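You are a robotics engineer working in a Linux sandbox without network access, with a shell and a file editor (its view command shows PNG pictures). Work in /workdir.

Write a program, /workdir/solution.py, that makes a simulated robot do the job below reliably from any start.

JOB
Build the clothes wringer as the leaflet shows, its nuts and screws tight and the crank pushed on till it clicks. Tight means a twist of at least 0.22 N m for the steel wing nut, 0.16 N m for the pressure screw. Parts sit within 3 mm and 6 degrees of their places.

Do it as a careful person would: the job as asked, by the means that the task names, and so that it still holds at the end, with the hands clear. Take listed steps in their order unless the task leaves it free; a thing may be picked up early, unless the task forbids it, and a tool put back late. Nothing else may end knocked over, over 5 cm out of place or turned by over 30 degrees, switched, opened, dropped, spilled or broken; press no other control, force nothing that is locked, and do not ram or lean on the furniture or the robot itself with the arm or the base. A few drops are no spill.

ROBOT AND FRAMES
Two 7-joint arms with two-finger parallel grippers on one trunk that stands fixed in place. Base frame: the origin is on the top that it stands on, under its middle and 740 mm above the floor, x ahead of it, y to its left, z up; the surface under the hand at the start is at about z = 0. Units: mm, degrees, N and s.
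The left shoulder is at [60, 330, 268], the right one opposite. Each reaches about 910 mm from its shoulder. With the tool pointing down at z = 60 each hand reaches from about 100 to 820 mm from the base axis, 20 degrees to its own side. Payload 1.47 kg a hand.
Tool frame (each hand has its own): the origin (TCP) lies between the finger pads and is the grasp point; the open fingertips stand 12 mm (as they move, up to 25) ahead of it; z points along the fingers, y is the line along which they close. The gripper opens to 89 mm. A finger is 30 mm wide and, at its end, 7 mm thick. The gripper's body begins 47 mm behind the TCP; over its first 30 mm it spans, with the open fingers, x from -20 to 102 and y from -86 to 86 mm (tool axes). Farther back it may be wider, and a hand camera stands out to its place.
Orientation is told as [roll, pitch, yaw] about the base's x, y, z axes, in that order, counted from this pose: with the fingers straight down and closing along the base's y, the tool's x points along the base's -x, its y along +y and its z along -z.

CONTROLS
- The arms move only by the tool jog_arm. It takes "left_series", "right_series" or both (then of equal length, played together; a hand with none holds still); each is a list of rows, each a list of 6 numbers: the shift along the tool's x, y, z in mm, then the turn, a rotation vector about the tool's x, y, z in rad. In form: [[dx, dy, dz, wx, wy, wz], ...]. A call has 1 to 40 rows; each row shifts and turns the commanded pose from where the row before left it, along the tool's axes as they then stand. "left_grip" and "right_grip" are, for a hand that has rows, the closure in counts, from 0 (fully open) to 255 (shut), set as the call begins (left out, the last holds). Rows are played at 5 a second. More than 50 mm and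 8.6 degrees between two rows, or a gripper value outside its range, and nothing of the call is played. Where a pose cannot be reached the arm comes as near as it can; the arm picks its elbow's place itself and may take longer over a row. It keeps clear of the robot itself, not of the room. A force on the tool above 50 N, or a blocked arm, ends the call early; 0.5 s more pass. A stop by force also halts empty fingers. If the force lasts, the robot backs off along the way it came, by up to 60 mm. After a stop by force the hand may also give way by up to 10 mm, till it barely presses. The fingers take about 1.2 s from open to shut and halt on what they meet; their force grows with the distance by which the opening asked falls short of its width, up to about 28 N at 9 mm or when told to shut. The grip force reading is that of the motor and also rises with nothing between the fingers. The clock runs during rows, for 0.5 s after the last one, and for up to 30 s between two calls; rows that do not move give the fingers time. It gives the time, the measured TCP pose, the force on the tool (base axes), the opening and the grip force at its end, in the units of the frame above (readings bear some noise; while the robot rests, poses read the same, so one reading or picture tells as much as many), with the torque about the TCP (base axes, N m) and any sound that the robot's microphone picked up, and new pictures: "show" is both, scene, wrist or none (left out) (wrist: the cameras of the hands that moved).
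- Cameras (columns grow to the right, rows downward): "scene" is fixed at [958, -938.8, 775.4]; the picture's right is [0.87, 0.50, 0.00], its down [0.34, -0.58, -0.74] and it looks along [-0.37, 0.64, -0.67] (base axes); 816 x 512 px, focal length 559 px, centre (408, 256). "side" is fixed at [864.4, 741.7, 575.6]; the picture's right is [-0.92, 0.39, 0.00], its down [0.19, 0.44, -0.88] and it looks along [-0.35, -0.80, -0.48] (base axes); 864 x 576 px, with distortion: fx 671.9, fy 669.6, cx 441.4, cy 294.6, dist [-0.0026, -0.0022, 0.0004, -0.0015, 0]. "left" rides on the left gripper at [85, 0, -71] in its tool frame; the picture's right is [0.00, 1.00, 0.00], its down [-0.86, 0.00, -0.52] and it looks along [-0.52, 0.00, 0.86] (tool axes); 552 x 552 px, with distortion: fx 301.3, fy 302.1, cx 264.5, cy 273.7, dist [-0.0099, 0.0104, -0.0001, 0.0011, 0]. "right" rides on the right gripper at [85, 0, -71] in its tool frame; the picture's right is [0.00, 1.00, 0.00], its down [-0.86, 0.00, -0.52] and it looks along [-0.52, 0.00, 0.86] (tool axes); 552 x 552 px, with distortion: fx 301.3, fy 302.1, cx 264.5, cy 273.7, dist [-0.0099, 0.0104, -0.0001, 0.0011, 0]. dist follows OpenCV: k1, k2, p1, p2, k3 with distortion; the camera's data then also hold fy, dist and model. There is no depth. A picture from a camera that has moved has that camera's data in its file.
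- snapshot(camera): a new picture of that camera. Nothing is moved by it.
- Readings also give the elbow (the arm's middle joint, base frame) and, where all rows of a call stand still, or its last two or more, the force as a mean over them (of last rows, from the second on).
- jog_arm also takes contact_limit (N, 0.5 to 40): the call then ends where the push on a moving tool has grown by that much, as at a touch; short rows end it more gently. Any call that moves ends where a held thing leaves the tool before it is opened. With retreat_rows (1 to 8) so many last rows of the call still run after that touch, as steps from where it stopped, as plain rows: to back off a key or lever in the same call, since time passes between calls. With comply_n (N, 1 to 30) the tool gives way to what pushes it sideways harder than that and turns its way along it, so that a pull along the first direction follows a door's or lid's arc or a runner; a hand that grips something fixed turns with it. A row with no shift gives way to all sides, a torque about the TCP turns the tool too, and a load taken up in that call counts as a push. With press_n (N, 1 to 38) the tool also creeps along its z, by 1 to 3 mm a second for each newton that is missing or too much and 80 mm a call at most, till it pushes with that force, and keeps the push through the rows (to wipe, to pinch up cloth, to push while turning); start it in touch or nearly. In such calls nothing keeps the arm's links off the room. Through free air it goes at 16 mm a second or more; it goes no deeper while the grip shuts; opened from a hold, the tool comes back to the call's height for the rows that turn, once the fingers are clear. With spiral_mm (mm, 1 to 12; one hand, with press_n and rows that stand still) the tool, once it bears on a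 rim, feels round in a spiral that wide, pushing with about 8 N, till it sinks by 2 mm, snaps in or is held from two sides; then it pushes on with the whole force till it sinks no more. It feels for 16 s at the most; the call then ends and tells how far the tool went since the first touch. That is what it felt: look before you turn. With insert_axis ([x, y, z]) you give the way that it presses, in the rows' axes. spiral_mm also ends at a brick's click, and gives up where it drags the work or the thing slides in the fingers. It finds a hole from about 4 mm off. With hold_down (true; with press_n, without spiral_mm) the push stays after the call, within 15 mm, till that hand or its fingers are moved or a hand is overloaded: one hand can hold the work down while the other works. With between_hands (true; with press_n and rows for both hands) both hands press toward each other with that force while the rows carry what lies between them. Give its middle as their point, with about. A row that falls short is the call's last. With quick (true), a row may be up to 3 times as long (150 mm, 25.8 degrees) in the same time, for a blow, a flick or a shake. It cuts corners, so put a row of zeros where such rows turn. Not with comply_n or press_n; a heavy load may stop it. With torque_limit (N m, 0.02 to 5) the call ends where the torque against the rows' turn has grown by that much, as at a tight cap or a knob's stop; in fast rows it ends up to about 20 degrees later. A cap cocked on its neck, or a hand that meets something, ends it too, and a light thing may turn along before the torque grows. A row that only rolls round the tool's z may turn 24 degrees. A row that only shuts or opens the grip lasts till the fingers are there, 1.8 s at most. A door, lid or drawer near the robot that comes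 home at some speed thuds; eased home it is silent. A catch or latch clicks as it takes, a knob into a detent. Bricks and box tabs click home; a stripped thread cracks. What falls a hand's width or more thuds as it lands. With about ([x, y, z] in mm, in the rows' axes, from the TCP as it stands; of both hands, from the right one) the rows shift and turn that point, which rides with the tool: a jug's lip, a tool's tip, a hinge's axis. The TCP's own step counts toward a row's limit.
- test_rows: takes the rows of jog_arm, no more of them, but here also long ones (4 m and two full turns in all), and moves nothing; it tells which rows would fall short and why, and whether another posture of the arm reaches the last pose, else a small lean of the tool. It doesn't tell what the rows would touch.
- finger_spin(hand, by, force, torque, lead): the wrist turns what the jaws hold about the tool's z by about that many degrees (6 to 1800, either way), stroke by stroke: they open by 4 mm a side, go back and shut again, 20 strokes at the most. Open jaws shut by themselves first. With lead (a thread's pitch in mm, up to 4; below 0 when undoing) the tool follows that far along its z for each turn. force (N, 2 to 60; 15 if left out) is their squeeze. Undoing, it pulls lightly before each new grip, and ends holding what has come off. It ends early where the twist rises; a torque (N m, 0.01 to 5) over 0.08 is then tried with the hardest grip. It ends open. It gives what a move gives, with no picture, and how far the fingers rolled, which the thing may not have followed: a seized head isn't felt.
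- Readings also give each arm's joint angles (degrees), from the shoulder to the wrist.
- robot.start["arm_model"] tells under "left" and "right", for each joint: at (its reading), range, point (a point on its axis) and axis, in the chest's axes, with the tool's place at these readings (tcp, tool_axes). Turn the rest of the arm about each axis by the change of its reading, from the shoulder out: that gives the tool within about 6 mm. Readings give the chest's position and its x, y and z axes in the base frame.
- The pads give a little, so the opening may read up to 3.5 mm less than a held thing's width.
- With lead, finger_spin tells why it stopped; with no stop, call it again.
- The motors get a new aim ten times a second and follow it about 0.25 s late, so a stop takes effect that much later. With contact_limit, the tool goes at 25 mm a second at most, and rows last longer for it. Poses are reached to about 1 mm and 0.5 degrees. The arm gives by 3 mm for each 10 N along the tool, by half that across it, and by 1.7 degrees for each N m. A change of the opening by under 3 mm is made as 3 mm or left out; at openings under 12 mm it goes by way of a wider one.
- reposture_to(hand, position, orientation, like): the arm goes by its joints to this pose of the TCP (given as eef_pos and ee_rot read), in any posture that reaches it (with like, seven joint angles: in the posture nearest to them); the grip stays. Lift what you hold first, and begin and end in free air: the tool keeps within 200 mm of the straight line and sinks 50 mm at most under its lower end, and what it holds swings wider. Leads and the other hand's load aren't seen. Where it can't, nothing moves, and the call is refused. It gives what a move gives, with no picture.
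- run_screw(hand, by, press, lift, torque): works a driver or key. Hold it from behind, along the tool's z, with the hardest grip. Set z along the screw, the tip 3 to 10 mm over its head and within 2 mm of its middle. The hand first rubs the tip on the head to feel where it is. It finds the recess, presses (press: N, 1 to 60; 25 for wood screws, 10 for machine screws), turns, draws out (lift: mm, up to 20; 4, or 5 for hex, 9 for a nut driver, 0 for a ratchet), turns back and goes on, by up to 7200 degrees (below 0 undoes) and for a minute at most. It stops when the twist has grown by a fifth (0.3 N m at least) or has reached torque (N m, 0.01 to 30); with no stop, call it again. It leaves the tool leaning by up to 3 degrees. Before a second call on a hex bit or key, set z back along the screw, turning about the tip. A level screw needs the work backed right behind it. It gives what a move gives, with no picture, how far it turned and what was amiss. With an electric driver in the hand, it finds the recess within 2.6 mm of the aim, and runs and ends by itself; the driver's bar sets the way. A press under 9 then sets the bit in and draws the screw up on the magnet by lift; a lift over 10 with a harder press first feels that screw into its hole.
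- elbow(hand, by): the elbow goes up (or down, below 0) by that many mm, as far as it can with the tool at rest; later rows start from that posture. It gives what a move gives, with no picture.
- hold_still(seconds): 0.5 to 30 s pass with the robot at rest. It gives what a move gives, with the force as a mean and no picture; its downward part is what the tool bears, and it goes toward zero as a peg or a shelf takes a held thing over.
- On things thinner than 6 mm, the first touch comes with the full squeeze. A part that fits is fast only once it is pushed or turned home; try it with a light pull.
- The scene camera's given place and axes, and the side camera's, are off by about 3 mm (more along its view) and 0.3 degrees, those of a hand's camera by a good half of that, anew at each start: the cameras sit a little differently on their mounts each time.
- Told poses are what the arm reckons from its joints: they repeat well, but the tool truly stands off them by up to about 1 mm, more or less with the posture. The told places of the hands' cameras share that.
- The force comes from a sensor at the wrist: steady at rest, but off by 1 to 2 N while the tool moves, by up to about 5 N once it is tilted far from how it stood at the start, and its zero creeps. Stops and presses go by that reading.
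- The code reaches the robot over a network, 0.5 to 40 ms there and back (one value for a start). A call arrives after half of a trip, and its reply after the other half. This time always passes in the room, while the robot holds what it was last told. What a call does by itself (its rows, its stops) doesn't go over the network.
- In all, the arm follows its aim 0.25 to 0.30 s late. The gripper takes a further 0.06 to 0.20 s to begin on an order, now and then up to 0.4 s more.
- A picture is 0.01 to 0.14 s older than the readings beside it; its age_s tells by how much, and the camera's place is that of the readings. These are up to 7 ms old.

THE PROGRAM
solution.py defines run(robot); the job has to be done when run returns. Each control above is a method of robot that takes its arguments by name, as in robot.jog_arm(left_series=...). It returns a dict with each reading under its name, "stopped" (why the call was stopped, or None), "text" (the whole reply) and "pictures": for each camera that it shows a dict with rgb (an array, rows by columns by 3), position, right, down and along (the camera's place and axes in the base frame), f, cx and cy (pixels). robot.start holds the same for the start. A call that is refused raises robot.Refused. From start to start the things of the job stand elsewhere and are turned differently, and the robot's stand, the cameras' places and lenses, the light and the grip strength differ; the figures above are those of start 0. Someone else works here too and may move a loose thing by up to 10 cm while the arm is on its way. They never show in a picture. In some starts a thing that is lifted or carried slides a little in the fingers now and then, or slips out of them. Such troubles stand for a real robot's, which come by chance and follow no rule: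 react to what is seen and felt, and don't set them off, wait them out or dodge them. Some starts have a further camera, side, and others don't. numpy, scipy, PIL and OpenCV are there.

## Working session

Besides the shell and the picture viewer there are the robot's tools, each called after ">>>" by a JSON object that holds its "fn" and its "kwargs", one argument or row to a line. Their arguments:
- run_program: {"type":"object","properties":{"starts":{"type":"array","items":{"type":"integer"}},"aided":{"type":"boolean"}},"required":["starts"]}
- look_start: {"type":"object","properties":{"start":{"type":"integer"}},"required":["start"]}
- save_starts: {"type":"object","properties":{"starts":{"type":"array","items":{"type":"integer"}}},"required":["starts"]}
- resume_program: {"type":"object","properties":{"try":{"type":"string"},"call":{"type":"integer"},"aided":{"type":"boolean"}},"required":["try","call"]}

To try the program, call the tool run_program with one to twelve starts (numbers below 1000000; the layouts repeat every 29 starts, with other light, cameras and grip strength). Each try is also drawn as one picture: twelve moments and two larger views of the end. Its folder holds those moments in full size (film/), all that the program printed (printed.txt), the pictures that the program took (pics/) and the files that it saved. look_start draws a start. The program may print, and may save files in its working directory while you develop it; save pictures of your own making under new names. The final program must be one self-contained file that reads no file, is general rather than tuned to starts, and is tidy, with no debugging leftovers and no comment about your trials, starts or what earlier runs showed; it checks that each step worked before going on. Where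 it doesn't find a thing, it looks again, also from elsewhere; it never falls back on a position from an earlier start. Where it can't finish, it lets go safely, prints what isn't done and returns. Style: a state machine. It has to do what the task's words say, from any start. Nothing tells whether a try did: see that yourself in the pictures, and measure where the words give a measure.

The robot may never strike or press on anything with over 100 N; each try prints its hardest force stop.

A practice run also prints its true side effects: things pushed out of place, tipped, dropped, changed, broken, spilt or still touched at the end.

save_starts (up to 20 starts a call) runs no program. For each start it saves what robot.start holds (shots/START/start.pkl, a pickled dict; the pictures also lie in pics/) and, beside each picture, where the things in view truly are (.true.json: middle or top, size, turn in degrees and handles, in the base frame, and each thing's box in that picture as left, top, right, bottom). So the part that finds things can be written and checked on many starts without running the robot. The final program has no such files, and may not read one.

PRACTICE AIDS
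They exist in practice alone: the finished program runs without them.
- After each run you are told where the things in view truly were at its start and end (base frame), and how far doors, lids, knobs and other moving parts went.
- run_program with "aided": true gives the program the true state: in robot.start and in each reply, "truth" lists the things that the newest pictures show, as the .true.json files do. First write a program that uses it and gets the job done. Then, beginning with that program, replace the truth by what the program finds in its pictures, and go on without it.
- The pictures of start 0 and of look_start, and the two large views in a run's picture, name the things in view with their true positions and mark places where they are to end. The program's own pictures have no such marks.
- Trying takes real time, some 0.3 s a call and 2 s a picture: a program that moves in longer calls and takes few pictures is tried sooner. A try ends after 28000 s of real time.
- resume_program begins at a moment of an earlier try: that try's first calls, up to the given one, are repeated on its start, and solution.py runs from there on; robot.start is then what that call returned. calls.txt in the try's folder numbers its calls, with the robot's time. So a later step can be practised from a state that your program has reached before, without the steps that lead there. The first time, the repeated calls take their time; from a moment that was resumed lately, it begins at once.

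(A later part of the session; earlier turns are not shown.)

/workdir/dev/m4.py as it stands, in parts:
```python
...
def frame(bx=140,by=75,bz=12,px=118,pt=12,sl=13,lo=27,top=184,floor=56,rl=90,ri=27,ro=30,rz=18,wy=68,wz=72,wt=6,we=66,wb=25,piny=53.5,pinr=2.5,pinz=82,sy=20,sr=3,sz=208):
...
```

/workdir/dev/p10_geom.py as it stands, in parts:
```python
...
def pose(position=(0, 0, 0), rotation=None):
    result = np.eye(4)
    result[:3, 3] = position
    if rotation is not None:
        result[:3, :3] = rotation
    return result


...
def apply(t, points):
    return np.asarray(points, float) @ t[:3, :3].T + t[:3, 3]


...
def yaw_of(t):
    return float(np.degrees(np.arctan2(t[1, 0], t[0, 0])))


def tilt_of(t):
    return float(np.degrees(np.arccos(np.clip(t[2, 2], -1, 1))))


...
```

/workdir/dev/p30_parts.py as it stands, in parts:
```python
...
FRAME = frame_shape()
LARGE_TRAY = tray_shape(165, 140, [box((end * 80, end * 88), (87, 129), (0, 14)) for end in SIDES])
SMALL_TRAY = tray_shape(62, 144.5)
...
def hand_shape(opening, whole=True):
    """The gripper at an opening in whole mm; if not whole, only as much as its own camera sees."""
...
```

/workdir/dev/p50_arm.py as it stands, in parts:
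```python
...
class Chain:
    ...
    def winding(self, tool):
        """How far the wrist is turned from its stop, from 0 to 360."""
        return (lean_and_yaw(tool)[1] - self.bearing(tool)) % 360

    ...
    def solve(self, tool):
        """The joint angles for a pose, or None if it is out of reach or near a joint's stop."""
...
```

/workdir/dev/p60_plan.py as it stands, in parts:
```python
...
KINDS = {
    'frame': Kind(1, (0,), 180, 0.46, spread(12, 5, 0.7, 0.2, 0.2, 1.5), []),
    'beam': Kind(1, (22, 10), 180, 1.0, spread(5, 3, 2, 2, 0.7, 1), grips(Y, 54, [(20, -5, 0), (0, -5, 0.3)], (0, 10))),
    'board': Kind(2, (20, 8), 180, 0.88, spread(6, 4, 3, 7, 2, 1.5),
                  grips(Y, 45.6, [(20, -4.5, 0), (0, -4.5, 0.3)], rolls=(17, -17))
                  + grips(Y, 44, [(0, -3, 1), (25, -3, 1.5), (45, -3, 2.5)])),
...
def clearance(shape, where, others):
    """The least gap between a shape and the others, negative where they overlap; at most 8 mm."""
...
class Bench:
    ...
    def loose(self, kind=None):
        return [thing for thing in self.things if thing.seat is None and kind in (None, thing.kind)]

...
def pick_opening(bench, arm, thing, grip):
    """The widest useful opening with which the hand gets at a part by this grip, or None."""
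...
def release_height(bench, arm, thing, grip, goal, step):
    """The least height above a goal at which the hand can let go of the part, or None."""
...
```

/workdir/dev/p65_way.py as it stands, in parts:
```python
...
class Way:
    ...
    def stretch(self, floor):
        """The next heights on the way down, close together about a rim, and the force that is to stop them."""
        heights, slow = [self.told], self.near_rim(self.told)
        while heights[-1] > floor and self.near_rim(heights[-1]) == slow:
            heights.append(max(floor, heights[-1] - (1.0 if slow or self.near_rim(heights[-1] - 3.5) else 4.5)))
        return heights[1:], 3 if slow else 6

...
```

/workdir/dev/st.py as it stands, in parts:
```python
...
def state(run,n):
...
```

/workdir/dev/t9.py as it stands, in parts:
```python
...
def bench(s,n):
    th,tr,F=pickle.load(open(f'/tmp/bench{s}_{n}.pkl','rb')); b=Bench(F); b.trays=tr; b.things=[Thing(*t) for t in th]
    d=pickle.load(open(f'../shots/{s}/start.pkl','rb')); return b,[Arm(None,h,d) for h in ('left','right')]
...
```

```bash
cd /workdir/dev; cat p40_vision.py; cat build.py tail.py x2.py x4.py lg.sh st.py
```

```text
# ---------------------------------------------------------------- pictures

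# Each paint as ranges of log(red / green), log(green / blue) and brightness.
PAINTS = {
    'green': ((-0.8, -0.22), (0.05, 0.42), (20, 200)),
    'wood': ((-0.02, 0.22), (0.1, 0.48), (120, 300)),
    'white': ((-0.06, 0.12), (-0.06, 0.24), (90, 300)),
    'grey': ((-0.2, 0.06), (-0.2, 0.12), (40, 300)),
    'steel': ((-0.18, 0.14), (-0.25, 0.25), (50, 300)),
    'dark': ((-2.0, 2.0), (-2.0, 2.0), (0, 85)),
    'brass': ((-0.02, 0.24), (0.04, 1.5), (60, 300)),
    'brown': ((0.26, 0.55), (0.22, 0.75), (55, 235)),
    'orange': ((0.33, 0.7), (0.2, 0.65), (90, 300)),
    'red': ((0.45, 2.0), (-0.15, 0.2), (70, 300)),
    'blue': ((-0.9, -0.12), (-0.95, -0.22), (25, 300)),
}


def sample(image, pixels):
    spots = np.asarray(pixels, np.float32).reshape(-1, pixels.shape[-2], 2)
    values = cv2.remap(image, spots[..., 0], spots[..., 1], cv2.INTER_LINEAR)
    return values.reshape(pixels.shape[:-1] + image.shape[2:])


def edge_field(tone, blur, faint):
    """Edge directions as doubled angles, of length near 1 wherever the contrast is clear."""
    smooth = cv2.GaussianBlur(tone, (0, 0), blur)
    gx, gy = (cv2.Sobel(smooth, cv2.CV_32F, *order, scale=blur / 8) for order in ((1, 0), (0, 1)))
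    terms = np.dstack([np.sum(gx * gx - gy * gy, 2), np.sum(2 * gx * gy, 2), np.sum(gx * gx + gy * gy, 2)])
    terms = cv2.GaussianBlur(terms, (0, 0), 0.7 * blur)
    around = cv2.GaussianBlur(terms[..., 2], (0, 0), 1.5 * blur)
    field = terms[..., :2] / (0.6 * terms[..., 2] + 0.4 * around + faint ** 2)[..., None]
    return 1.3 * field - 0.8 * cv2.GaussianBlur(field, (0, 0), 3 * blur)


def balance(tangents):
    """Weights that keep a few short edges from being outvoted by many parallel ones."""
    weights = np.sum((unit(tangents) @ unit(tangents).T) ** 8, 1) ** -0.6
    return weights / weights.sum()


class View:
    """A hand camera's picture, freed of distortion, and where it was taken."""

    def __init__(self, picture, opening, mount, shift):
        left, _, right = np.linalg.svd(np.array([picture['right'], picture['down'], picture['along']]).T)
        self.told = shift @ pose(picture['position'], left @ right)
        self.pose, self.tool = self.told @ mount, self.told @ inverse(CAMERA)
        self.focal, self.centre = picture['f'], np.array([picture['cx'], picture['cy']]) - 0.5
        lens, ideal = (np.array([[self.focal, 0, self.centre[0]], [0, fy, self.centre[1]], [0, 0, 1]])
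                       for fy in (picture.get('fy', self.focal), self.focal))
        self.size = np.array(picture['rgb'].shape[1::-1])
        maps = cv2.initUndistortRectifyMap(lens, np.asarray(picture.get('dist', np.zeros(5)), float), None, ideal,
                                           tuple(map(int, self.size)), cv2.CV_32FC1)
        self.rgb = cv2.remap(np.asarray(picture['rgb'], np.float32), *maps, cv2.INTER_LINEAR,
                             borderMode=cv2.BORDER_REPLICATE)
        self.tone = np.sqrt(self.rgb * 255)
        self.smooth = cv2.GaussianBlur(self.tone, (0, 0), 0.7)
        self.hand = hand_shape(int(np.clip(round(opening), 0, 89)), whole=False)
        self.cache = {}

    def field(self, blur):
        if blur not in self.cache:
            self.cache[blur] = edge_field(self.tone, blur, 3.0)
        return self.cache[blur]

    def paint(self, name):
        """For each pixel, from 0 to 1, how well it agrees with a paint."""
        if name not in self.cache:
            smooth = cv2.GaussianBlur(self.rgb, (0, 0), 1.0) + 2
            red, green, blue = np.log(smooth).transpose(2, 0, 1)
            measures = zip((red - green, green - blue, smooth.max(2)), PAINTS[name], (0.08, 0.1, 25))
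            self.cache[name] = np.prod([np.clip(1 + np.minimum(value - low, high - value) / soft, 0, 1)
                                        for value, (low, high), soft in measures], 0).astype(np.float32)
        return self.cache[name]

    def pixels(self, local):
        return self.focal * local[..., :2] / np.maximum(local[..., 2:], 1.0) + self.centre

    def project(self, points):
        return self.pixels(apply(inverse(self.pose), points))

    def shows(self, points, others=()):
        """Which points lie in the picture with neither the hand nor the other things before them."""
        pixels = self.project(points)
        shown = (apply(inverse(self.pose), points)[:, 2] > 25) & np.all((pixels > 5) & (pixels < self.size - 6), 1)
        for (shape, where), margin in zip([(self.hand, self.tool), *others], itertools.chain([2.0], itertools.repeat(0.3))):
            if shown.any():
                into = inverse(where)
                shown[shown] = ~shape.blocks(apply(into, self.pose[:3, 3]), apply(into, points[shown]), margin)
        return shown

    def edges(self, shape, where, others=()):
        """The shape's visible edge points and tangents, in its own axes."""
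        eye = apply(inverse(where), self.pose[:3, 3])
        points, tangents = shape.seen(eye)
        shown = self.shows(apply(where, points), others)
        shown &= np.abs(np.sum(unit(points - eye) * unit(tangents), 1)) < 0.97
        return points[shown], tangents[shown]

    def agreement(self, points, tangents, poses, blur):
        """For each pose of a thing, how well the picture's edges run along its edges, at best 1."""
        local = inverse(self.pose) @ poses
        turned = local[:, :3, :3].transpose(0, 2, 1)
        spots, ways = points @ turned + local[:, None, :3, 3], tangents @ turned
        dx, dy = np.moveaxis(ways[..., :2] - spots[..., :2] / spots[..., 2:] * ways[..., 2:], -1, 0)
        field = sample(self.field(blur), self.pixels(spots))
        along = (field[..., 0] * (dy * dy - dx * dx) - 2 * field[..., 1] * dx * dy) / (dx * dx + dy * dy + 1e-9)
        return along @ balance(tangents)

    def colour(self, shape, where, others=()):
        """How well the picture shows the thing's paints where it would be."""
        points = apply(where, shape.inner)
        shown = self.shows(points, others)
        if not shown.any():
            return 0.5
        pixels, paints = self.project(points[shown]), shape.paints[shown]
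        shares = [sample(self.paint(paint), pixels[paints == paint]).mean() for paint in set(paints)]
        return float(np.prod(shares) ** (1 / len(shares)))

    def constraints(self, shape, where, reach, others=()):
        """Rows that tie small moves of the thing and of the camera to the edges found within reach (px)."""
        points, tangents = self.edges(shape, where, others)
        if len(points) < 6:
            return np.zeros((0, 12)), np.zeros(0)
        local = inverse(self.pose) @ where
        spots, ways = apply(local, points), tangents @ local[:3, :3].T
        slope = spots[:, :2] / spots[:, 2:]
        along = unit(ways[:, :2] - slope * ways[:, 2:])
        across = np.c_[-along[:, 1], along[:, 0]]
        steps = np.arange(-reach - 1, reach + 1.01, 0.5)
        line = self.pixels(spots)[:, None] + steps[:, None] * across[:, None]
        profile = sum(sample(self.smooth, line + shift * along[:, None]) for shift in (-1, 0, 1)) / 3
        contrast = np.linalg.norm(profile[:, 2:] - profile[:, :-2], axis=2)
        before, here, after = contrast[:, :-2], contrast[:, 1:-1], contrast[:, 2:]
        peaks = np.where((here >= before) & (here > after), here * np.exp(-0.8 * (steps[2:-2] / reach) ** 2), 0)
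        best = np.arange(len(points)), peaks.argmax(1)
        bend = np.minimum(before[best] - 2 * here[best] + after[best], -1e-6)
        offset = steps[2:-2][best[1]] + np.clip(0.25 * (before[best] - after[best]) / bend, -0.5, 0.5)
        weight = np.clip((np.where(peaks[best] > 0, here[best], 0) - 3) / 10, 0, 1)
        weight *= np.clip(1 - (offset / (reach + 0.5)) ** 2, 0, 1) ** 2 / (1 + (offset / max(0.5, reach / 3)) ** 2)
        weight = np.sqrt(weight * min(1.0, 60 / len(points))) / 0.5
        pull = self.focal / spots[:, 2:] * np.c_[across, -np.sum(across * slope, 1)]
        own = pull @ local[:3, :3]
        return np.c_[own, np.cross(points, own), -pull, -np.cross(spots, pull)] * weight[:, None], offset * weight


def spread(x, y, z, roll, pitch, yaw):
    """How uncertain a pose is along and about its own axes, from mm and degrees."""
    return np.r_[x, y, z, np.radians([roll, pitch, yaw])]


def twists(steps):
    poses = np.tile(np.eye(4), (len(steps), 1, 1))
    poses[:, :3, 3], poses[:, :3, :3] = steps[:, :3], Rotation.from_rotvec(steps[:, 3:]).as_matrix()
    return poses


def align(views, shape, where, doubt, others=()):
    """Searches the poses about a guess for the one whose edges agree best with the pictures."""
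    sights = []
    for view in views:
        points, tangents = view.edges(shape, where, others)
        every = len(points) // 120 + 1
        if len(points) >= 8:
            sights.append(functools.partial(view.agreement, points[::every], tangents[::every]))
    if not sights:
        return where
    found, random = [], np.random.default_rng(0)
    for stages in (((2.5, 1.0, 700), (2.5, 0.4, 300), (1.0, 0.2, 300), (1.0, 0.08, 200)),
                   ((1.0, 1.2, 2500), (1.0, 0.3, 700), (1.0, 0.1, 300))):
        parents = np.zeros((1, 6))
        for blur, scale, count in stages:
            steps = np.vstack([parents, parents[random.integers(len(parents), size=count)]
                               + random.normal(size=(count, 6)) * scale])
            poses = where @ twists(steps * doubt)
            scores = np.mean([agreement(poses, blur) for agreement in sights], 0) - 0.006 * np.sum(steps ** 2, 1)
            parents = steps[np.argsort(-scores)[:16]]
        found.append((scores.max(), poses[scores.argmax()]))
    return max(found, key=lambda best: best[0])[1]


def refine(views, shape, where, prior, doubt, others=(), reaches=(2.5, 2.0, 1.5, 1.5)):
    """Fits a pose to the edges in the pictures, drawn toward a prior of the given doubt."""
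    for reach in reaches:
        normal, right = np.diag(doubt ** -2.0), -untwist(inverse(prior) @ where) / doubt ** 2
        for view in views:
            rows, offsets = view.constraints(shape, where, reach, others)
            normal, right = normal + rows[:, :6].T @ rows[:, :6], right + rows[:, :6].T @ offsets
        where = where @ twist(np.linalg.solve(normal, right))
    return where


def likeness(view, shape, where, others=()):
    """From 0 to 1, how much the picture shows this thing at this pose; None if it is mostly out of sight."""
    points, tangents = view.edges(shape, where, others)
    if len(points) < np.clip(0.2 * len(shape.seen(apply(inverse(where), view.pose[:3, 3]))[0]), 8, 40):
        return None
    edges = float(view.agreement(points, tangents, where[None], 1.0)[0])
    return edges * (0.5 + 0.5 * view.colour(shape, where, others)) if len(shape.inner) else edges


def track(view, shape, guess, doubt, others=(), earlier=()):
    """The pose near a guess at which a picture and earlier ones show the thing, and its likeness there."""
    views = [*earlier, view]
    where = refine(views, shape, align(views, shape, guess, doubt, others), guess, doubt, others)
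    return where, likeness(view, shape, where, others) or 0.0


def calibrate(views, frame, others=()):
    """Fits a camera's seat on its hand together with the frame's pose, from pictures taken all round."""
    mount, level = np.zeros(6), frame
    doubt = np.r_[spread(20, 20, 0.7, 0.15, 0.15, 5), spread(1.5, 1.5, 2.2, 0.2, 0.2, 0.2)]
    for reach in (5, 4, 3, 2.5, 2, 1.5, 1.5):
        normal, right = np.diag(doubt ** -2.0), -np.r_[untwist(inverse(level) @ frame), mount] / doubt ** 2
        for view in views:
            view.pose = view.told @ twist(mount)
            rows, offsets = view.constraints(FRAME, frame, reach, others)
            normal, right = normal + rows.T @ rows, right + rows.T @ offsets
        step = np.linalg.solve(normal, right)
        frame, mount = frame @ twist(step[:6]), mount + step[6:]
    for view in views:
        view.pose = view.told @ twist(mount)
    return twist(mount), frame


def sweep(view, shape, lying, centre, half_span, period, count):
    """Slides and turns the thing's outline over a top view of the table; gives the poses that agree best."""
    points, tangents = shape.seen(apply(inverse(lying), (0, 0, 1e4)))
    points, tangents = apply(lying, points), tangents @ lying[:3, :3].T
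    lengths = np.linalg.norm(tangents[:, :2], axis=1)
    nearness = np.exp(-((points[:, 2, None] - points[:, 2]) / 6) ** 2)
    height = points[np.argmax(nearness @ lengths), 2]
    level = (lengths > 0.3) & (np.abs(points[:, 2] - height) < 12)
    weights = balance(tangents[level, :2]) * np.sqrt(lengths[level])
    points, tangents = points[level, :2] @ (1, 1j), unit(tangents[level, :2]) @ (1, 1j)
    inner = apply(lying, shape.inner)[:, :2] @ (1, 1j)
    radius = np.abs(points).max()
    cell = float(np.clip(radius / 16, 1.0, 2.5))
    size = cv2.getOptimalDFTSize(int(2 * (half_span + radius) / cell))
    axis = (np.arange(size) - size // 2) * cell
    ground = np.dstack([*np.meshgrid(centre[0] + axis, centre[1] + axis), np.full((size, size), height)])
    pixels = view.project(ground)
    inside = cv2.erode(np.all((pixels > 2) & (pixels < view.size - 3), 2).astype(np.uint8), np.ones((7, 7)))
    field = edge_field(sample(view.smooth, pixels), 1.0, 4.0) * inside[..., None]
    layers = [(fft.fft2(field[..., 0] + 1j * field[..., 1]), points, -tangents ** 2 * weights / weights.sum(), 2)]
    for paint in set(shape.paints):
        mine = inner[shape.paints == paint]
        layers.append((fft.fft2(sample(view.paint(paint), pixels) - 1), mine, np.full(len(mine), 0.5 / len(inner)), 0))
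    yaws = np.linspace(0, period, max(1, int(np.radians(period) * radius / (2.5 * cell))), endpoint=False)
    scores = np.empty((len(yaws), size, size), np.float32)
    for index, turn in enumerate(np.exp(1j * np.radians(yaws))):
        total = 0
        for spectrum, spots, weights, power in layers:
            stamp, cells = np.zeros((size, size), np.complex64), np.round(spots * turn / cell)
            np.add.at(stamp, (cells.imag.astype(int), cells.real.astype(int)), weights * turn ** power)
            total = total + spectrum * np.conj(fft.fft2(stamp))
        scores[index] = fft.ifft2(total).real
    scores[:, np.abs(axis) > half_span] = scores[:, :, np.abs(axis) > half_span] = -1
    found, near = [], int(np.ceil(max(5.0, 0.15 * radius) / cell))
    for _ in range(count):
        index, row, column = np.unravel_index(scores.argmax(), scores.shape)
        found.append((float(scores[index, row, column]), flat(*ground[row, column, :2], 0, yaws[index]) @ lying))
        scores[np.abs(wrap(yaws - yaws[index], period)) < 25,
               max(row - near, 0):row + near + 1, max(column - near, 0):column + near + 1] = -1
    return found
import sys,glob,argparse
a=argparse.ArgumentParser(); a.add_argument('--resume'); a.add_argument('--stop'); a.add_argument('--first'); a.add_argument('--extra'); a.add_argument('--skip',type=int,default=0); a.add_argument('--final',action='store_true'); a=a.parse_args()
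src='\n\n'.join(open(f).read().strip('\n')+'\n' for f in sorted(glob.glob('/workdir/dev/p[0-9][0-9]_*.py')))
if not a.final:
    res=None
    if a.resume: r,c=a.resume.split(':'); res=f'/workdir/runs/{r}/s{int(c):04d}.pkl'; open(res)
    src+=f"\nRESUME={res!r}; STOP={tuple(a.stop.split(':')) if a.stop else None!r}; FIRST={a.first!r}; SKIP={a.skip}\n"
    src+="STATES='wake find_frame survey choose search approach take carry insert try_beside thread tighten let_go press_crank check recover finish give_up put_down'.split()\n"
    if a.extra: src+='\n'+open('/workdir/dev/'+a.extra).read()
    src+=open('/workdir/dev/tail.py').read()
compile(src,'solution.py','exec'); open('/workdir/solution.py','w').write(src); print(len(src.split('\n')),'lines')


# ======== dev hooks
import pickle, os, glob, time, traceback
np.set_printoptions(precision=2, suppress=True, linewidth=170)
DEV = dict(calls=0, shots=[], n=0, last=None)
class _Robot:
    def __init__(s, r): s._r = r; s.start = r.start; s.Refused = r.Refused
    def __getattr__(s, k):
        f = getattr(s._r, k)
        def g(**a):
            DEV['calls'] += 1
            rep = f(**a)
            if k != 'snapshot':
                extra = [l for l in rep['text'].split('\n') if not l.startswith(('t:', 'left_', 'right_', 'chest', 'left joints', 'right joints')) and l.strip()]
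                if any('leant' in e for e in extra): print('   joints', rep['left_joint angles'], rep['right_joint angles'])
                if k == 'elbow': print('   elbow', a, '->', rep[a['hand'] + '_elbow'])
                if extra or (rep['stopped'] and 'asked' not in rep['stopped']): print('   #%d' % DEV['calls'], k, (rep['stopped'] or '').replace("the force on the tool changed by as much as was asked; the commanded pose now lies on the row's line, as far along as the tool got", 'CONTACT'), [e[:200] for e in extra if rep['stopped'] is None or rep['stopped'] not in e])
                DEV['t'] = rep['t']; DEV['rep'] = rep
                if rep['t'] > globals().get('T_MAX', 1e9): raise SystemError('dev time cap')
            if rep.get('truth'): DEV['truth'] = rep['truth']; DEV['truth_no'] = DEV['calls']
            return rep
        return g
_look = Arm.look
def _lk(s):
    pic = s.robot.snapshot(camera=s.side)['pictures'][s.side]
    v = View(pic, s.opening, s.mount, s.shift); v.no = DEV['calls']; v.side = s.side; v.file = os.path.abspath('v%04d.pkl' % v.no)
    pickle.dump(dict(pic=pic, opening=s.opening, mount=s.mount, shift=s.shift, side=s.side, state=DEV.get('state'), truth=DEV.get('truth') if DEV.get('truth_no') == v.no else None), open('v%04d.pkl' % v.no, 'wb'))
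    return v
Arm.look = _lk
def _name(shape): return next((k for k, v in SHAPES.items() if v is shape), '?')
_refine = refine
def refine(views, shape, where, prior, doubt, others=(), **k):
    out = _refine(views, shape, where, prior, doubt, others, **k)
    if not DEV.get('quiet'):
        v = views[-1]
        DEV.setdefault('fits', []).append(dict(no=v.no, kind=_name(shape), where=out, prior=prior, doubt=doubt, others=[(_name(a), b) for a, b in others], state=DEV.get('state')))
        print('    fit v%d %s d' % (v.no, _name(shape)), untwist(inverse(prior) @ out) * [1, 1, 1, 57.3, 57.3, 57.3], 'like %.2f' % (likeness(v, shape, out, others) or -1))
    return out
def _quiet(f):
    def g(*a, **k):
        q = DEV.get('quiet'); DEV['quiet'] = True
        try: return f(*a, **k)
        finally: DEV['quiet'] = q
    return g
_ti = Bench.take_in
def _take_in(s, sightings):
    before = list(s.things); _ti(s, sightings)
    print('    took in', [(t.kind, round(l, 2), t.pose[:3, 3].round().tolist()) for l, t in sightings if t in s.things and t not in before], 'missing', s.missing())
Bench.take_in = _take_in
_insp = Job.inspect
def _inspect(s, seat):
    w, l = _insp(s, seat); print('    INSPECT', s.step.name, 'like %.2f' % l, untwist(inverse(seat) @ w) * [1, 1, 1, 57.3, 57.3, 57.3]); return w, l
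Job.inspect = _inspect
_vs = Vice.shift
def _vshift(s, shifts):
    _vs(s, shifts); print('    vice', np.round(shifts, 1).tolist(), s.forces.round(1).tolist(), [apply(a.pose, (-15.5, 0, fingertip(a.opening))).round(1).tolist() for a in s.arms])
Vice.shift = _vshift
Bench.sightings = _quiet(Bench.sightings); Bench.review = _quiet(Bench.review)
_travel = Arm.travel
def _tr(s, goal, *a, **k):
    _travel(s, goal, *a, **k); DEV.setdefault('elbow', []).append((DEV['calls'], s.side, s.read('elbow'))); DEV.setdefault('lag', []).append((DEV['calls'], s.side, untwist(inverse(goal) @ s.pose) * [1, 1, 1, 57.3, 57.3, 57.3], bool(s.load)))
Arm.travel = _tr
_play = Way.play
def _wp(s, poses, opening=None, rest=2, **limit):
    out = _play(s, poses, opening, rest, **limit)
    print('     %s t%.0f h %.1f/%.1f' % ('STOP' if out else '    ', DEV.get('t', 0), s.height, s.told), 'off', s.offset.round(1), 'want', s.wanted.round(1), 'F', s.force.round(1), 'T', s.torque, ('spin %.0f w %.1f' % (s.spin, s.arm.opening)) if s.spin else '')
    return out
Way.play = _wp
_NM = {'drip pan': 'pan', 'brass bearing': 'bearing', 'saddle block': 'saddle', 'coil spring': 'spring', 'pressure bar': 'bar', 'top beam': 'beam', 'steel wing nut': 'nut', 'pressure screw': 'screw', 'feed board': 'board', 'wringer frame': 'frame'}
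def _truth(job):
    if DEV.get('truth') and job.thing:
        c = [t for t in DEV['truth'] if _NM.get(t['name'], t['name']) == job.thing.kind]
        if c:
            t = min(c, key=lambda t: np.linalg.norm(np.array(t['centre']) - job.thing.pose[:3, 3]))
            f = [t for t in DEV['truth'] if t['name'] == 'wringer frame']
            print('    TRUTH', job.thing.kind, 'in frame', apply(inverse(job.bench.frame), t['centre']).round(1), 'yaw', t.get('yaw'), 'tilt', t.get('tilt'), 'minus mine', (t['centre'] - job.thing.pose[:3, 3]).round(1), 'frame err', f and (f[0]['centre'] - job.bench.frame[:3, 3])[:2].round(1), round(yaw_of(job.bench.frame), 1))
def _dump(job):
    def enc(v):
        if isinstance(v, (Plan, Way)): return (type(v).__name__, v.arm.side, {k: x for k, x in vars(v).items() if k != 'arm'})
        return v
    d = dict(job={k: enc(v) for k, v in vars(job).items() if k not in ('robot', 'arms', 'left', 'right', 'todo')}, todo=[s.name for s in job.todo],
             arms={a.side: dict(aim=a.aim, mount=a.mount, shift=a.shift, load=a.load and (_name(a.load[0]), a.load[1]), told_opening=a.told_opening) for a in job.arms},
             readings={k: v for k, v in job.left.readings.items() if k not in ('pictures', 'truth')}, calls=DEV['calls'])
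    return d
class _U(pickle.Unpickler):
    def find_class(s, m, n): return globals()[n] if n in ('Bench', 'Thing', 'Grip', 'Plan', 'Step') else super().find_class(m, n)
def _plain(o):
    if isinstance(o, View): return {'__view': getattr(o, 'file', None)}
    if type(o).__name__ in ('Bench', 'Thing', 'Grip', 'Step', 'Hunt'):
        if id(o) not in _plain.m: _plain.m[id(o)] = {'__cls': type(o).__name__}; _plain.m[id(o)].update({k: _plain(v) for k, v in vars(o).items()})
        return _plain.m[id(o)]
    if isinstance(o, dict): return {k: _plain(v) for k, v in o.items()}
    if isinstance(o, (list, tuple)): return type(o)(_plain(v) for v in o)
    return o
def _view(f):
    d = pickle.load(open(f, 'rb')); v = View(d['pic'], d['opening'], d['mount'], d['shift']); v.file = f; v.no = int(f[-8:-4]); return v
def _unplain(o):
    if isinstance(o, dict) and '__view' in o: return _view(os.path.join(os.path.dirname(RESUME), os.path.basename(o['__view'])) if not os.path.exists(o['__view']) else o['__view'])
    if isinstance(o, dict) and '__cls' in o:
        if id(o) not in _unplain.m:
            x = object.__new__(globals()[o['__cls']]); _unplain.m[id(o)] = x
            vars(x).update({k: _unplain(v) for k, v in o.items() if k != '__cls'})
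        return _unplain.m[id(o)]
    if isinstance(o, dict): return {k: _unplain(v) for k, v in o.items()}
    if isinstance(o, (list, tuple)): return type(o)(_unplain(v) for v in o)
    return o
def _wrap(name):
    f = getattr(Job, name)
    def g(s):
        DEV['state'] = (name, s.todo[0].name if s.todo else None)
        _plain.m = {}
        pickle.dump(dict(_plain(_dump(s)), state=name), open('s%04d.pkl' % DEV['calls'], 'wb'))
        pickle.dump(DEV.get('fits', []), open('fits.pkl', 'wb'))
        print('[%d t=%.0f r=%.0f] %s: %s' % (DEV['calls'], DEV.get('t', 0), time.time() - DEV['t0'], name, DEV['state'][1]),
              (s.plan.arm.side, s.plan.grip.pose[:3, 3], round(s.plan.grip.cost, 1), s.plan.opening, s.plan.release, s.step.lasting, round(tilt_of(s.plan.goal))) if name == 'approach' else (s.arm.opening, s.arm.wrench) if name == 'carry' else '')
        if STOP and (name, DEV['state'][1]) == STOP: return None
        out = f(s)
        if name in ('check', 'approach'): _truth(s)
        return out
    g.__name__ = name
    setattr(Job, name, g)
for _n in STATES: _wrap(_n) if hasattr(Job, _n) else None
def run(robot):
    import contextlib
    with open('log.txt', 'w', buffering=1) as log, contextlib.redirect_stdout(log): _run(robot)
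    print(open('log.txt').read().strip().split('\n')[-1])
def _run(robot):
    DEV['t0'] = time.time()
    r = _Robot(robot); first = None
    if RESUME:
        _unplain.m = {}; raw = pickle.load(open(RESUME, 'rb')); d = _unplain(raw)
        r.start = {**d['readings'], **robot.start}; DEV['calls'] = d['calls']
    job = Job(r)
    if RESUME:
        for k, v in d['job'].items():
            if isinstance(v, tuple) and v and isinstance(v[0], str) and v[0] in ('Plan', 'Way'):
                o = object.__new__(globals()[v[0]]); vars(o).update(v[2], arm=getattr(job, v[1])); v = o
            setattr(job, k, v)
        job.todo = [s for s in STEPS if s.name in d['todo']]
        if job.step and job.step.lasting and job.todo and job.step.name == job.todo[0].name: job.step = job.todo[0]
        if job.way: job.way.step = job.step
        for a in job.arms:
            vars(a).update(d['arms'][a.side]); a.load = a.load and (SHAPES[a.load[0]], a.load[1])
        Job.wake = lambda s: getattr(s, FIRST or d['state'])
    try:
        if 'EXTRA' in globals(): EXTRA(job)
        job.run()
    except Exception:
        traceback.print_exc(file=__import__('sys').stdout)
    pickle.dump(DEV.get('fits', []), open('fits.pkl', 'wb'))
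    pickle.dump(DEV.get('lag', []), open('lag.pkl', 'wb')); pickle.dump(DEV.get('elbow', []), open('elbow.pkl', 'wb'))
    print('END', DEV.get('state'), 'calls', DEV['calls'], 't', DEV.get('t'), 'real', round(time.time() - DEV['t0']))
import os
START = int(os.getcwd().split('start')[-1].split('_')[0]) if 'start' in os.getcwd() else 0
LOW = 'pan bearing roller saddle spring bar beam'
SUB = {0: LOW, 1: LOW, 7: LOW[4:], 5: 'bearing roller crank', 6: 'bearing roller crank', 26: 'bearing roller crank', 8: 'bearing roller crank',
       23: 'beam nut', 10: 'beam nut', 15: 'beam screw', 22: 'board', 14: 'board'}
T_MAX = 560
def EXTRA(job):
    job.todo = [s for s in STEPS if s.kind.split()[-1] in SUB.get(START, SUB[0]).split()]
    if START in (26, 8):
        job.todo[-1].goals = [pose((171, 0, 110))]
        KINDS['crank'].grips = [Grip(pose((0, 38, 0)) @ g.pose, g.width, g.cost) for g in grips(X, 10, [(0, -7, 0)], (0, 10, 20))]
_choose = Job.choose
def _ch(s):
    if START in (22, 14) and not s.bench.built():
        s.bench.things += [Thing(t.kind, s.bench.frame @ t.goals[0], t.goals[0]) for t in STEPS if t.kind in ('crank roller', 'bar', 'beam')]
    return _choose(s)
Job.choose = _ch
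_squeeze = Job.squeeze
def _sq(s, steps):
    out = _squeeze(s, steps)
    print('    squeeze', np.round(steps, 1), [(apply(inverse(s.site) @ a.pose, (-15.5, 0, fingertip(a.opening))).round(1), (a.wrench[:3] @ s.site[:3, :3]).round(1)) for a in s.arms])
    return out
Job.squeeze = _sq
_turn = Way.turn
def _tn(s, by, *a, **k):
    out = _turn(s, by, *a, **k)
    if by == -180:
        DEV['strokes'] = DEV.get('strokes', 0) + 1
        if DEV['strokes'] % 3 == 1:
            s.arm.look(); print('    TRUE', [(apply(inverse(s.line), t['centre']).round(1), t.get('yaw'), t.get('tilt')) for t in DEV.get('truth', []) if _NM.get(t['name']) == s.step.kind])
    return out
Way.turn = _tn
T_MAX = 2000
#!/bin/bash
# lg.sh RUN FROM TO [all]
awk -v a=$2 -v b=$3 '/^\[[0-9]+ t=/{n=substr($1,2)+0} n>=a && n<=b' /workdir/runs/$1/log.txt | grep -vE "CONTACT${4:+|^    fit}" | sed -E 's/ r=[0-9]+//; s/  +/ /g; s/want \[[^]]*\]//; s/np.float64//; s/array//g; s/\[ /[/g; s/ \]/]/g' | cut -c1-170
from lib import *
def _unplain(o,m):
    if isinstance(o, dict) and '__view' in o: return view(m['run'],int(o['__view'][-8:-4]))
    if isinstance(o, dict) and '__cls' in o:
        if id(o) not in m:
            x = object.__new__(globals()[o['__cls']]); m[id(o)] = x
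            vars(x).update({k: _unplain(v,m) for k, v in o.items() if k != '__cls'})
        return m[id(o)]
    if isinstance(o, dict): return {k: _unplain(v,m) for k, v in o.items()}
    if isinstance(o, (list, tuple)): return type(o)(_unplain(v,m) for v in o)
    return o
def state(run,n):
    raw=pickle.load(open(f'/workdir/runs/{run}/s{n:04d}.pkl','rb')); d=_unplain(raw,{'run':run})
    class R: start=d['readings']; Refused=KeyError
    job=Job(R)
    for k, v in d['job'].items():
        if isinstance(v, tuple) and v and isinstance(v[0], str) and v[0] in ('Plan', 'Way'):
            o = object.__new__(globals()[v[0]]); vars(o).update(v[2], arm=getattr(job, v[1])); v = o
        setattr(job, k, v)
    job.todo = [s for s in STEPS if s.name in d['todo']]
    for a in job.arms:
        vars(a).update(d['arms'][a.side]); a.load = a.load and (SHAPES[a.load[0]], a.load[1])
    return job
```

```bash
cd /workdir/dev; cat lib.py | head -40; cat fake.py | head -120; ls /workdir/runs | tail -15
```

```text
import glob,pickle,time,os
for _f in sorted(glob.glob('/workdir/dev/p[0-9][0-9]_*.py')): exec(compile(open(_f).read(),_f,'exec'))
from tools import montage
def mk(shot,mount=np.eye(4)): return View(shot['pic'],shot['read'][shot['cam']+'_grip_width'],mount,np.eye(4))
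def draw(v,items,scale=2,margin=None,others=()):
    im=cv2.resize(v.rgb.clip(0,255).astype(np.uint8),None,fx=scale,fy=scale,interpolation=cv2.INTER_CUBIC); al=[]
    for k,(sh,T) in enumerate(items):
        P,_=v.edges(sh,T,others); uv=v.project(apply(T,P)); al.append(uv)
        for u in uv: cv2.circle(im,tuple(((u+.5)*scale*8-4).round().astype(int)),8,[(255,0,255),(0,255,255),(255,255,0)][k%3],-1,cv2.LINE_AA,3)
    al=np.vstack(al) if al else []
    if len(al) and margin is not None:
        a=np.maximum((al.min(0)-margin)*scale,0).astype(int); b=((al.max(0)+margin)*scale).astype(int); im=im[a[1]:b[1],a[0]:b[0]]
    return im
np.set_printoptions(precision=2,suppress=True,linewidth=160)
def view(run,no):
    d=pickle.load(open(f'/workdir/runs/{run}/v{no:04d}.pkl','rb')); return View(d['pic'],d['opening'],d['mount'],d.get('shift',np.eye(4)))
def fits(run): return pickle.load(open(f'/workdir/runs/{run}/fits.pkl','rb'))
def shown(run,no,scale=2,margin=None,plain=False):
    v=view(run,no); im=cv2.resize(v.rgb.clip(0,255).astype(np.uint8),None,fx=scale,fy=scale,interpolation=cv2.INTER_CUBIC); al=[]
    for k,f in enumerate([f for f in fits(run) if f['no']==no and f['kind'] in SHAPES]):
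        P,_=v.edges(SHAPES[f['kind']],f['where'],[(SHAPES[a],b) for a,b in f['others'] if a in SHAPES]); uv=v.project(apply(f['where'],P))
        if f['kind']!='frame' or not al: al.append(uv)
        if not plain:
          for u in uv: cv2.circle(im,tuple(((u+.5)*scale*8-4).round().astype(int)),8,[(255,0,255),(0,255,255),(255,255,0)][k%3],-1,cv2.LINE_AA,3)
    al=np.vstack(al) if al else []
    if len(al) and margin is not None:
        a=np.maximum((al.min(0)-margin)*scale,0).astype(int); b=((al.max(0)+margin)*scale).astype(int); im=im[a[1]:b[1],a[0]:b[0]]
    cv2.putText(im,f'{run[4:]} {no}',(3,14),0,.5,(255,255,0),1)
    return im
"""kinematic dry run with saved pictures only for exceptions in the code"""
import sys,os,pickle,numpy as np
s=int(sys.argv[1]); os.makedirs(f'/tmp/fake_start{s}',exist_ok=True); os.chdir(f'/tmp/fake_start{s}')
G={'__name__':'sol'}; exec(compile(open('/workdir/solution.py').read(),'solution.py','exec'),G); globals().update({k:v for k,v in G.items() if not k.startswith('__')})
d=pickle.load(open(f'/workdir/shots/{s}/start.pkl','rb'))
class R:
    class Refused(Exception): pass
    start=d
    def __init__(s): s.r={k:v for k,v in d.items() if k!='pictures'}; s.p={h:Arm(None,h,d).pose for h in('left','right')}; s.r['t']=0
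    def out(s):
        for h,p in s.p.items(): s.r[h+'_eef_pos']=p[:3,3]; s.r[h+'_ee_rot']=Rotation.from_matrix(p[:3,:3]@DOWN).as_euler('xyz',degrees=True)
        st=G['DEV'].get('state',('',))[0]
        for h in s.p:
            s.r[h+'_ft_force']=np.array([0,0,-4.*(st=='thread')]); s.r[h+'_wrist_torque']=np.array([0,0,.5*(st=='tighten' and np.random.rand()<.15)]); s.r[h+'_elbow']=[0,0,900]
        return dict(s.r,stopped=None,text='heard: snap' if st=='press_crank' and np.random.rand()<.2 else '')
    def jog_arm(s,**k):
        for h in s.p:
            for r in k.get(h+'_series',[]):
                a=np.degrees(np.linalg.norm(r[3:])); assert np.linalg.norm(r[:3])<=50 and (a<=8.6 or a<=24 and np.linalg.norm(r[:5])<1e-4),r
                s.p[h]=s.p[h]@twist(np.array(r)); s.r['t']+=.2
            if h+'_grip' in k:
                w=np.interp(-k[h+'_grip'],[-255,-245,-230,-210,-180,-150,-120,-90,-60,-30,0],(0,3.2,7.6,16,26,36.8,46.8,58,68,78.8,88.8))
                s.r[h+'_grip_width']=w or (JOB[0].plan.grip.width if G['DEV']['state'][0]!='press_crank' else 0)
        s.r['t']+=.5; return s.out()
    def elbow(s,**k): return s.out()
    def reposture_to(s,hand,position,orientation,like): s.p[hand]=pose(position,Rotation.from_euler('xyz',orientation,degrees=True).as_matrix()@DOWN); return s.out()
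    def snapshot(s,camera):
        c=s.p[camera]@CAMERA; return dict(pictures={camera:dict(d['pictures'][camera],position=c[:3,3],right=c[:3,0],down=c[:3,1],along=c[:3,2])})
JOB=[]
def ff(self):
    JOB.append(self); S=pickle.load(open(f'/workdir/runs/009_start{s}/shots.pkl','rb')); t=[t for t in S[0]['truth0'] if t['name']=='wringer frame'][0]
    F=flat(*t['centre'][:2],0,t['yaw']%180); b=self.bench=Bench(); b.set_frame(F); self.frame_known=True; sg=[]
    for i,c in ((2,(520,F[1,3]+330)),(3,(520,F[1,3]-330)),(4,(630,F[1,3]))):
        v=View(S[i]['pic'],88,np.eye(4),np.eye(4)); v.no=0; b.add_tray(v,{2:1,3:-1,4:0}[i],c); sg+=b.sightings(v,b.missing(),c,200)
    b.take_in(sg); G['track']=lambda v,sh,g,*a:(g,1.); G['refine']=lambda v,sh,w,*a:w; G['likeness']=lambda *a:1.
    return self.choose
G['Job'].find_frame=ff
G['run'](R())
013_start26
014_start26
015_start26
016_start0
016_start1
016_start14
016_start2
016_start23
016_start26
016_start3
016_start4
016_start5
016_start7
016_start8
016_start9
```

```bash
cd /workdir/dev; cat t6.py; cat crop.py; cat ed.py
```

```text
from t1 import *
import sys
for s in map(int,sys.argv[1].split(',')):
    S=pickle.load(open(f'../runs/009_start{s}/shots.pkl','rb')); tr=truth(S); F=[T for k,T,_ in tr if k=='frame'][0]
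    if F[1,0]<0: F=F@flat(0,0,0,180)
    vs=[mk(x) for x in S]; b=Bench(); b.set_frame(F); t0=time.time(); sg=[]
    for i,c in ((2,(520,F[1,3]+330)),(3,(520,F[1,3]-330)),(4,(630,F[1,3]))):
        b.add_tray(vs[i],{2:1,3:-1,4:0}[i],c); sg+=b.sightings(vs[i],list(KINDS)[1:],c,200)
    b.take_in(sg,.55); sc={id(t):q for q,t in sg}
    err=lambda t: min([np.linalg.norm((T-t.pose)[:2,3]) for k,T,_ in tr if k==t.kind and k not in('nut','screw')],default=0)
    print(s,round(time.time()-t0),'s',b.missing(),[(t.kind,round(sc[id(t)],2),round(err(t))) for t in b.things if sc[id(t)]<.8 or err(t)>5],len(b.trays))
    d=pickle.load(open(f'../shots/{s}/start.pkl','rb')); arms=[Arm(None,h,d) for h in ('left','right')]
    if len(sys.argv)>2:
      for st in STEPS:
        t0=time.time()
        if st.aslant: pickle.dump(([(t.kind,t.pose,t.seat) for t in b.things],b.trays,F),open(f'/tmp/bench{s}_{st.name.split()[0]}.pkl','wb'))
        p=make_plan(b,arms,b.loose(st.kind),st)
        if not p: print(' ',st.name,'NONE',round(time.time()-t0,1)); th=(b.loose(st.kind)or[Thing(st.kind,F)])[0]; p=Plan(arms[0],KINDS[st.kind].grips[0],0,st.goals[0],0)
        else:
            th,p=p
            if sys.argv[2]=='p' or st.kind=='crank' or p.grip.cost>.6: print(' ',st.name,p.arm.side,p.grip.pose[:3,3],round(p.grip.cost,1),'open',p.opening,'yaw',round(p.arm.chain.wound_yaw(th.pose@p.grip.pose)),round(p.arm.chain.wound_yaw(F@p.goal@p.grip.pose)),'lean',round(180-tilt_of(p.goal@p.grip.pose)),'rel',p.release,round(time.time()-t0,1))
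        th.seat=p.goal; b.set_frame(F)
from lib import *
import argparse
# crop.py RUN:no,no [-s scale] [-w half] [-k kind] [-p]  : crop about the last fit of a kind
a=argparse.ArgumentParser(); a.add_argument('items',nargs='+'); a.add_argument('-s',type=float,default=3); a.add_argument('-w',type=int,default=60); a.add_argument('-c',type=int,default=3); a.add_argument('-p',action='store_true'); a.add_argument('-k'); a=a.parse_args()
ims=[]
for it in a.items:
    r,ns=it.split(':'); F=fits(r)
    for n in map(int,ns.split(',')):
        v=view(r,n); f=[f for f in F if f['no']<=n and f['kind']!='frame' and (not a.k or f['kind']==a.k)][-1]
        sh=SHAPES[f['kind']]; c=v.project(apply(f['where'],(sh.low+sh.high)/2)); im=shown(r,n,a.s,None,a.p)
        im=cv2.copyMakeBorder(im,*[int(a.w*a.s)]*4,cv2.BORDER_CONSTANT); x,y=(np.clip(c,0,551)*a.s).astype(int); im=im[y:y+int(2*a.w*a.s),x:x+int(2*a.w*a.s)].copy()
        cv2.putText(im,f'{r[4:]} {n}',(3,14),0,.5,(255,255,0),1); ims.append(im)
montage(ims,a.c,'/workdir/pics/m.png')
def sub(f,a,b,n=1):
    s=open(f).read(); assert s.count(a)>=1,(f,a); assert n==0 or s.count(a)==n,(f,a,s.count(a)); open(f,'w').write(s.replace(a,b))
def between(f,a,b,new):
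    s=open(f).read(); i=s.index(a); j=s.index(b,i) if b else len(s); open(f,'w').write(s[:i]+new+s[j:])
```

```bash
cd /workdir/dev; cat > t30.py <<'E'
from st import *
import sys
def why(job,step,things):
    b=job.bench
    for th in things:
        print(th.kind,th.pose[:3,3],'yaw',round(yaw_of(th.pose)),'tilt',round(tilt_of(th.pose)),'frame',b.frame[:3,3],round(yaw_of(b.frame)))
        for arm in job.arms:
            for g in KINDS[th.kind].grips:
                tool=th.pose@g.pose
                op=pick_opening(b,arm,th,g)
                ok=[i for i,goal in enumerate(step.goals) if release_height(b,arm,th,g,goal,step) is not None]
                trays=[(LARGE_TRAY if s else SMALL_TRAY,w) for s,w in b.trays.items()]
                h=hand_shape(int(max(13,g.width+6)))
                print(' ',arm.side,g.pose[:3,3],'reach',arm.chain.solve(tool) is not None,'wind',round(arm.chain.winding(tool)),'str',round(arm.chain.stretch(tool),2),'open',op,'cl tray %.1f'%clearance(h,tool,trays),'cl',[(o.kind,round(clearance(h,tool,[(o.shape,o.pose)]),1)) for o in b.things if o is not th and clearance(h,tool,[(o.shape,o.pose)])<3],'fr %.1f'%clearance(h,tool,[(FRAME,b.frame)]),'minz %.1f'%apply(tool,h.skin)[:,2].min(),'goals',ok)
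if __name__=='__main__':
    job=state(sys.argv[1],int(sys.argv[2])); step=job.todo[0]; why(job,step,job.bench.loose(step.kind)); print(job.bench.trays.keys(),[t[:3,3] for t in job.bench.trays.values()])
E
./lg.sh 016_start26 715 760 | head -50; python t30.py 016_start26 727
```

```text
[719 t=1448] insert: far feed board 
 STOP t1450 h 5.5/5.4 off [-1.7 -0.8 -0.5]  F [-0. -0.7 -0.1] T [-0.03 0. -0.09] 
 t1452 h 4.8/4.4 off [-2.1 -1.2 -0.3]  F [0.9 -1.8 0.9] T [-0.08 -0.05 0.01] 
 t1453 h 3.8/3.3 off [-1.8 -1.3 -0.3]  F [-0.2 -2.2 1.2] T [-0.08 0.02 0.05] 
 STOP t1454 h 0.5/0.7 off [-1.9 -1.7 -0.3]  F [0.6 -3.7 1.7] T [-0.05 -0.02 0.02] 
[723 t=1454] let_go: far feed board 
[725 t=1458] check: far feed board 
 fit v727 board d [-1.28 -0.1 0.46 0.26 0.26 0.1] like 0.99
 fit v727 board d [-1.63 -0.09 0.45 0.27 0.02 -0.04] like 0.99
 INSPECT far feed board like 1.12 [-1.28 -0.1 0.46 0.26 0.26 0.1]
 TRUTH board in frame [-2. -53.5 78.4] yaw -92.0 tilt 0 minus mine [0.4 -2. 0.4] frame err [1.6 -0.8] 87.9
[727 t=1462] choose: crank 
[727 t=1462] search: crank 
 took in [('crank', 0.68, [605.0, -160.0, 15.0])] missing []
[729 t=1466] choose: crank 
[729 t=1466] search: crank 
 took in [] missing ['crank']
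[731 t=1469] choose: crank 
[731 t=1469] search: crank 
 took in [] missing ['crank']
[733 t=1471] choose: crank 
[733 t=1471] search: crank 
 took in [] missing ['crank']
[735 t=1475] choose: crank 
[735 t=1475] search: crank 
 took in [] missing ['crank']
[740 t=1484] choose: crank 
[740 t=1484] search: crank 
 took in [] missing ['crank']
[743 t=1493] choose: crank 
[743 t=1493] search: crank 
 took in [] missing ['crank']
[745 t=1496] choose: crank 
[745 t=1496] search: crank 
 took in [] missing ['crank']
[747 t=1499] choose: crank 
[747 t=1499] search: crank 
 took in [] missing ['crank']
[749 t=1505] choose: crank 
[749 t=1505] search: crank 
 took in [] missing ['crank']
[752 t=1513] choose: crank 
[752 t=1513] search: crank 
 took in [] missing ['crank']
[755 t=1520] choose: crank 
[755 t=1520] search: crank 
No crank is to be found that can be taken.
[755 t=1520] finish: crank 
Not done: crank
END ('finish', 'crank') calls 756 t 1524.1 real 7663
dict_keys([1, 0, -1]) [array([535.11, 117.3 ,   0.  ]), array([ 627.89, -208.67,    0.  ]), array([ 525.33, -522.69,    0.  ])]
```

```bash
cd /workdir/dev; ./lg.sh 016_start8 270 300 | head -30; python t30.py 016_start8 282; ./lg.sh 016_start9 885 910 | head -30;  python t30.py 016_start9 896
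```

```text
[270 t=534] choose: left spring 
[270 t=534] search: left spring 
 elbow {'hand': 'left', 'by': 15.53272846038658} -> [255.2, 286.0, 489.1]
 took in [] missing ['spring']
[273 t=540] choose: left spring 
[273 t=540] search: left spring 
 took in [] missing ['spring']
[276 t=551] choose: left spring 
[276 t=551] search: left spring 
 took in [] missing ['spring']
[279 t=559] choose: left spring 
[279 t=559] search: left spring 
 took in [] missing ['spring']
[282 t=568] choose: left spring 
[282 t=568] search: left spring 
No spring is to be found that can be taken.
[282 t=568] finish: left spring 
Not done: left spring, pressure bar, top beam, right wing nut, left wing nut, right pressure screw, left pressure screw, near feed board, far feed board, crank
END ('finish', 'left spring') calls 283 t 572.8 real 2543
dict_keys([1, 0, -1]) [array([518.86, 304.64,   0.  ]), array([639.22, -11.76,   0.  ]), array([ 539.87, -329.  ,    0.  ])]
[886 t=1641] check: crank 
 fit v888 crank d [0.43 -0.56 3.56 1.49 -0.27 -0.54] like 0.01
 fit v888 crank d [-2.26 0.46 -8.4 3.51 -7.83 2.91] like 0.06
 fit v890 crank d [-0.36 -0.15 -0.1 -1.57 0.85 0.21] like -0.08
 fit v890 crank d [-5.49 -2.75 15.72 0.98 -2.59 -0.8] like 0.07
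 fit v892 crank d [3.75 -0.12 -0.52 -0.98 1.5 -1.93] like 0.18
 fit v892 crank d [4.75 -0.67 17.35 -1.27 7.32 -3.46] like 0.22
 INSPECT crank like 0.31 [3.75 -0.12 -0.52 -0.98 1.5 -1.93]
Setback: the crank is not to be seen in its place
[892 t=1656] recover: crank 
[894 t=1658] search: crank 
 took in [('crank', 1.05, [510.0, -64.0, 16.0])] missing []
[896 t=1664] choose: crank 
[896 t=1664] search: crank 
 took in [('crank', 0.7, [510.0, -65.0, 16.0])] missing []
[898 t=1667] choose: crank 
[898 t=1667] search: crank 
 took in [] missing ['crank']
[900 t=1670] choose: crank 
[900 t=1670] search: crank 
 took in [] missing ['crank']
[903 t=1678] choose: crank 
[903 t=1678] search: crank 
 took in [] missing ['crank']
[905 t=1682] choose: crank 
[905 t=1682] search: crank 
 took in [] missing ['crank']
[908 t=1689] choose: crank 
[908 t=1689] search: crank 
 elbow {'hand': 'right', 'by': 65.22051139062205} -> [-77.1, -411.1, 519.9]
dict_keys([1, 0, -1]) [array([536.65,  97.89,   0.  ]), array([ 630.65, -209.61,    0.  ]), array([ 538.43, -515.13,    0.  ])]
```

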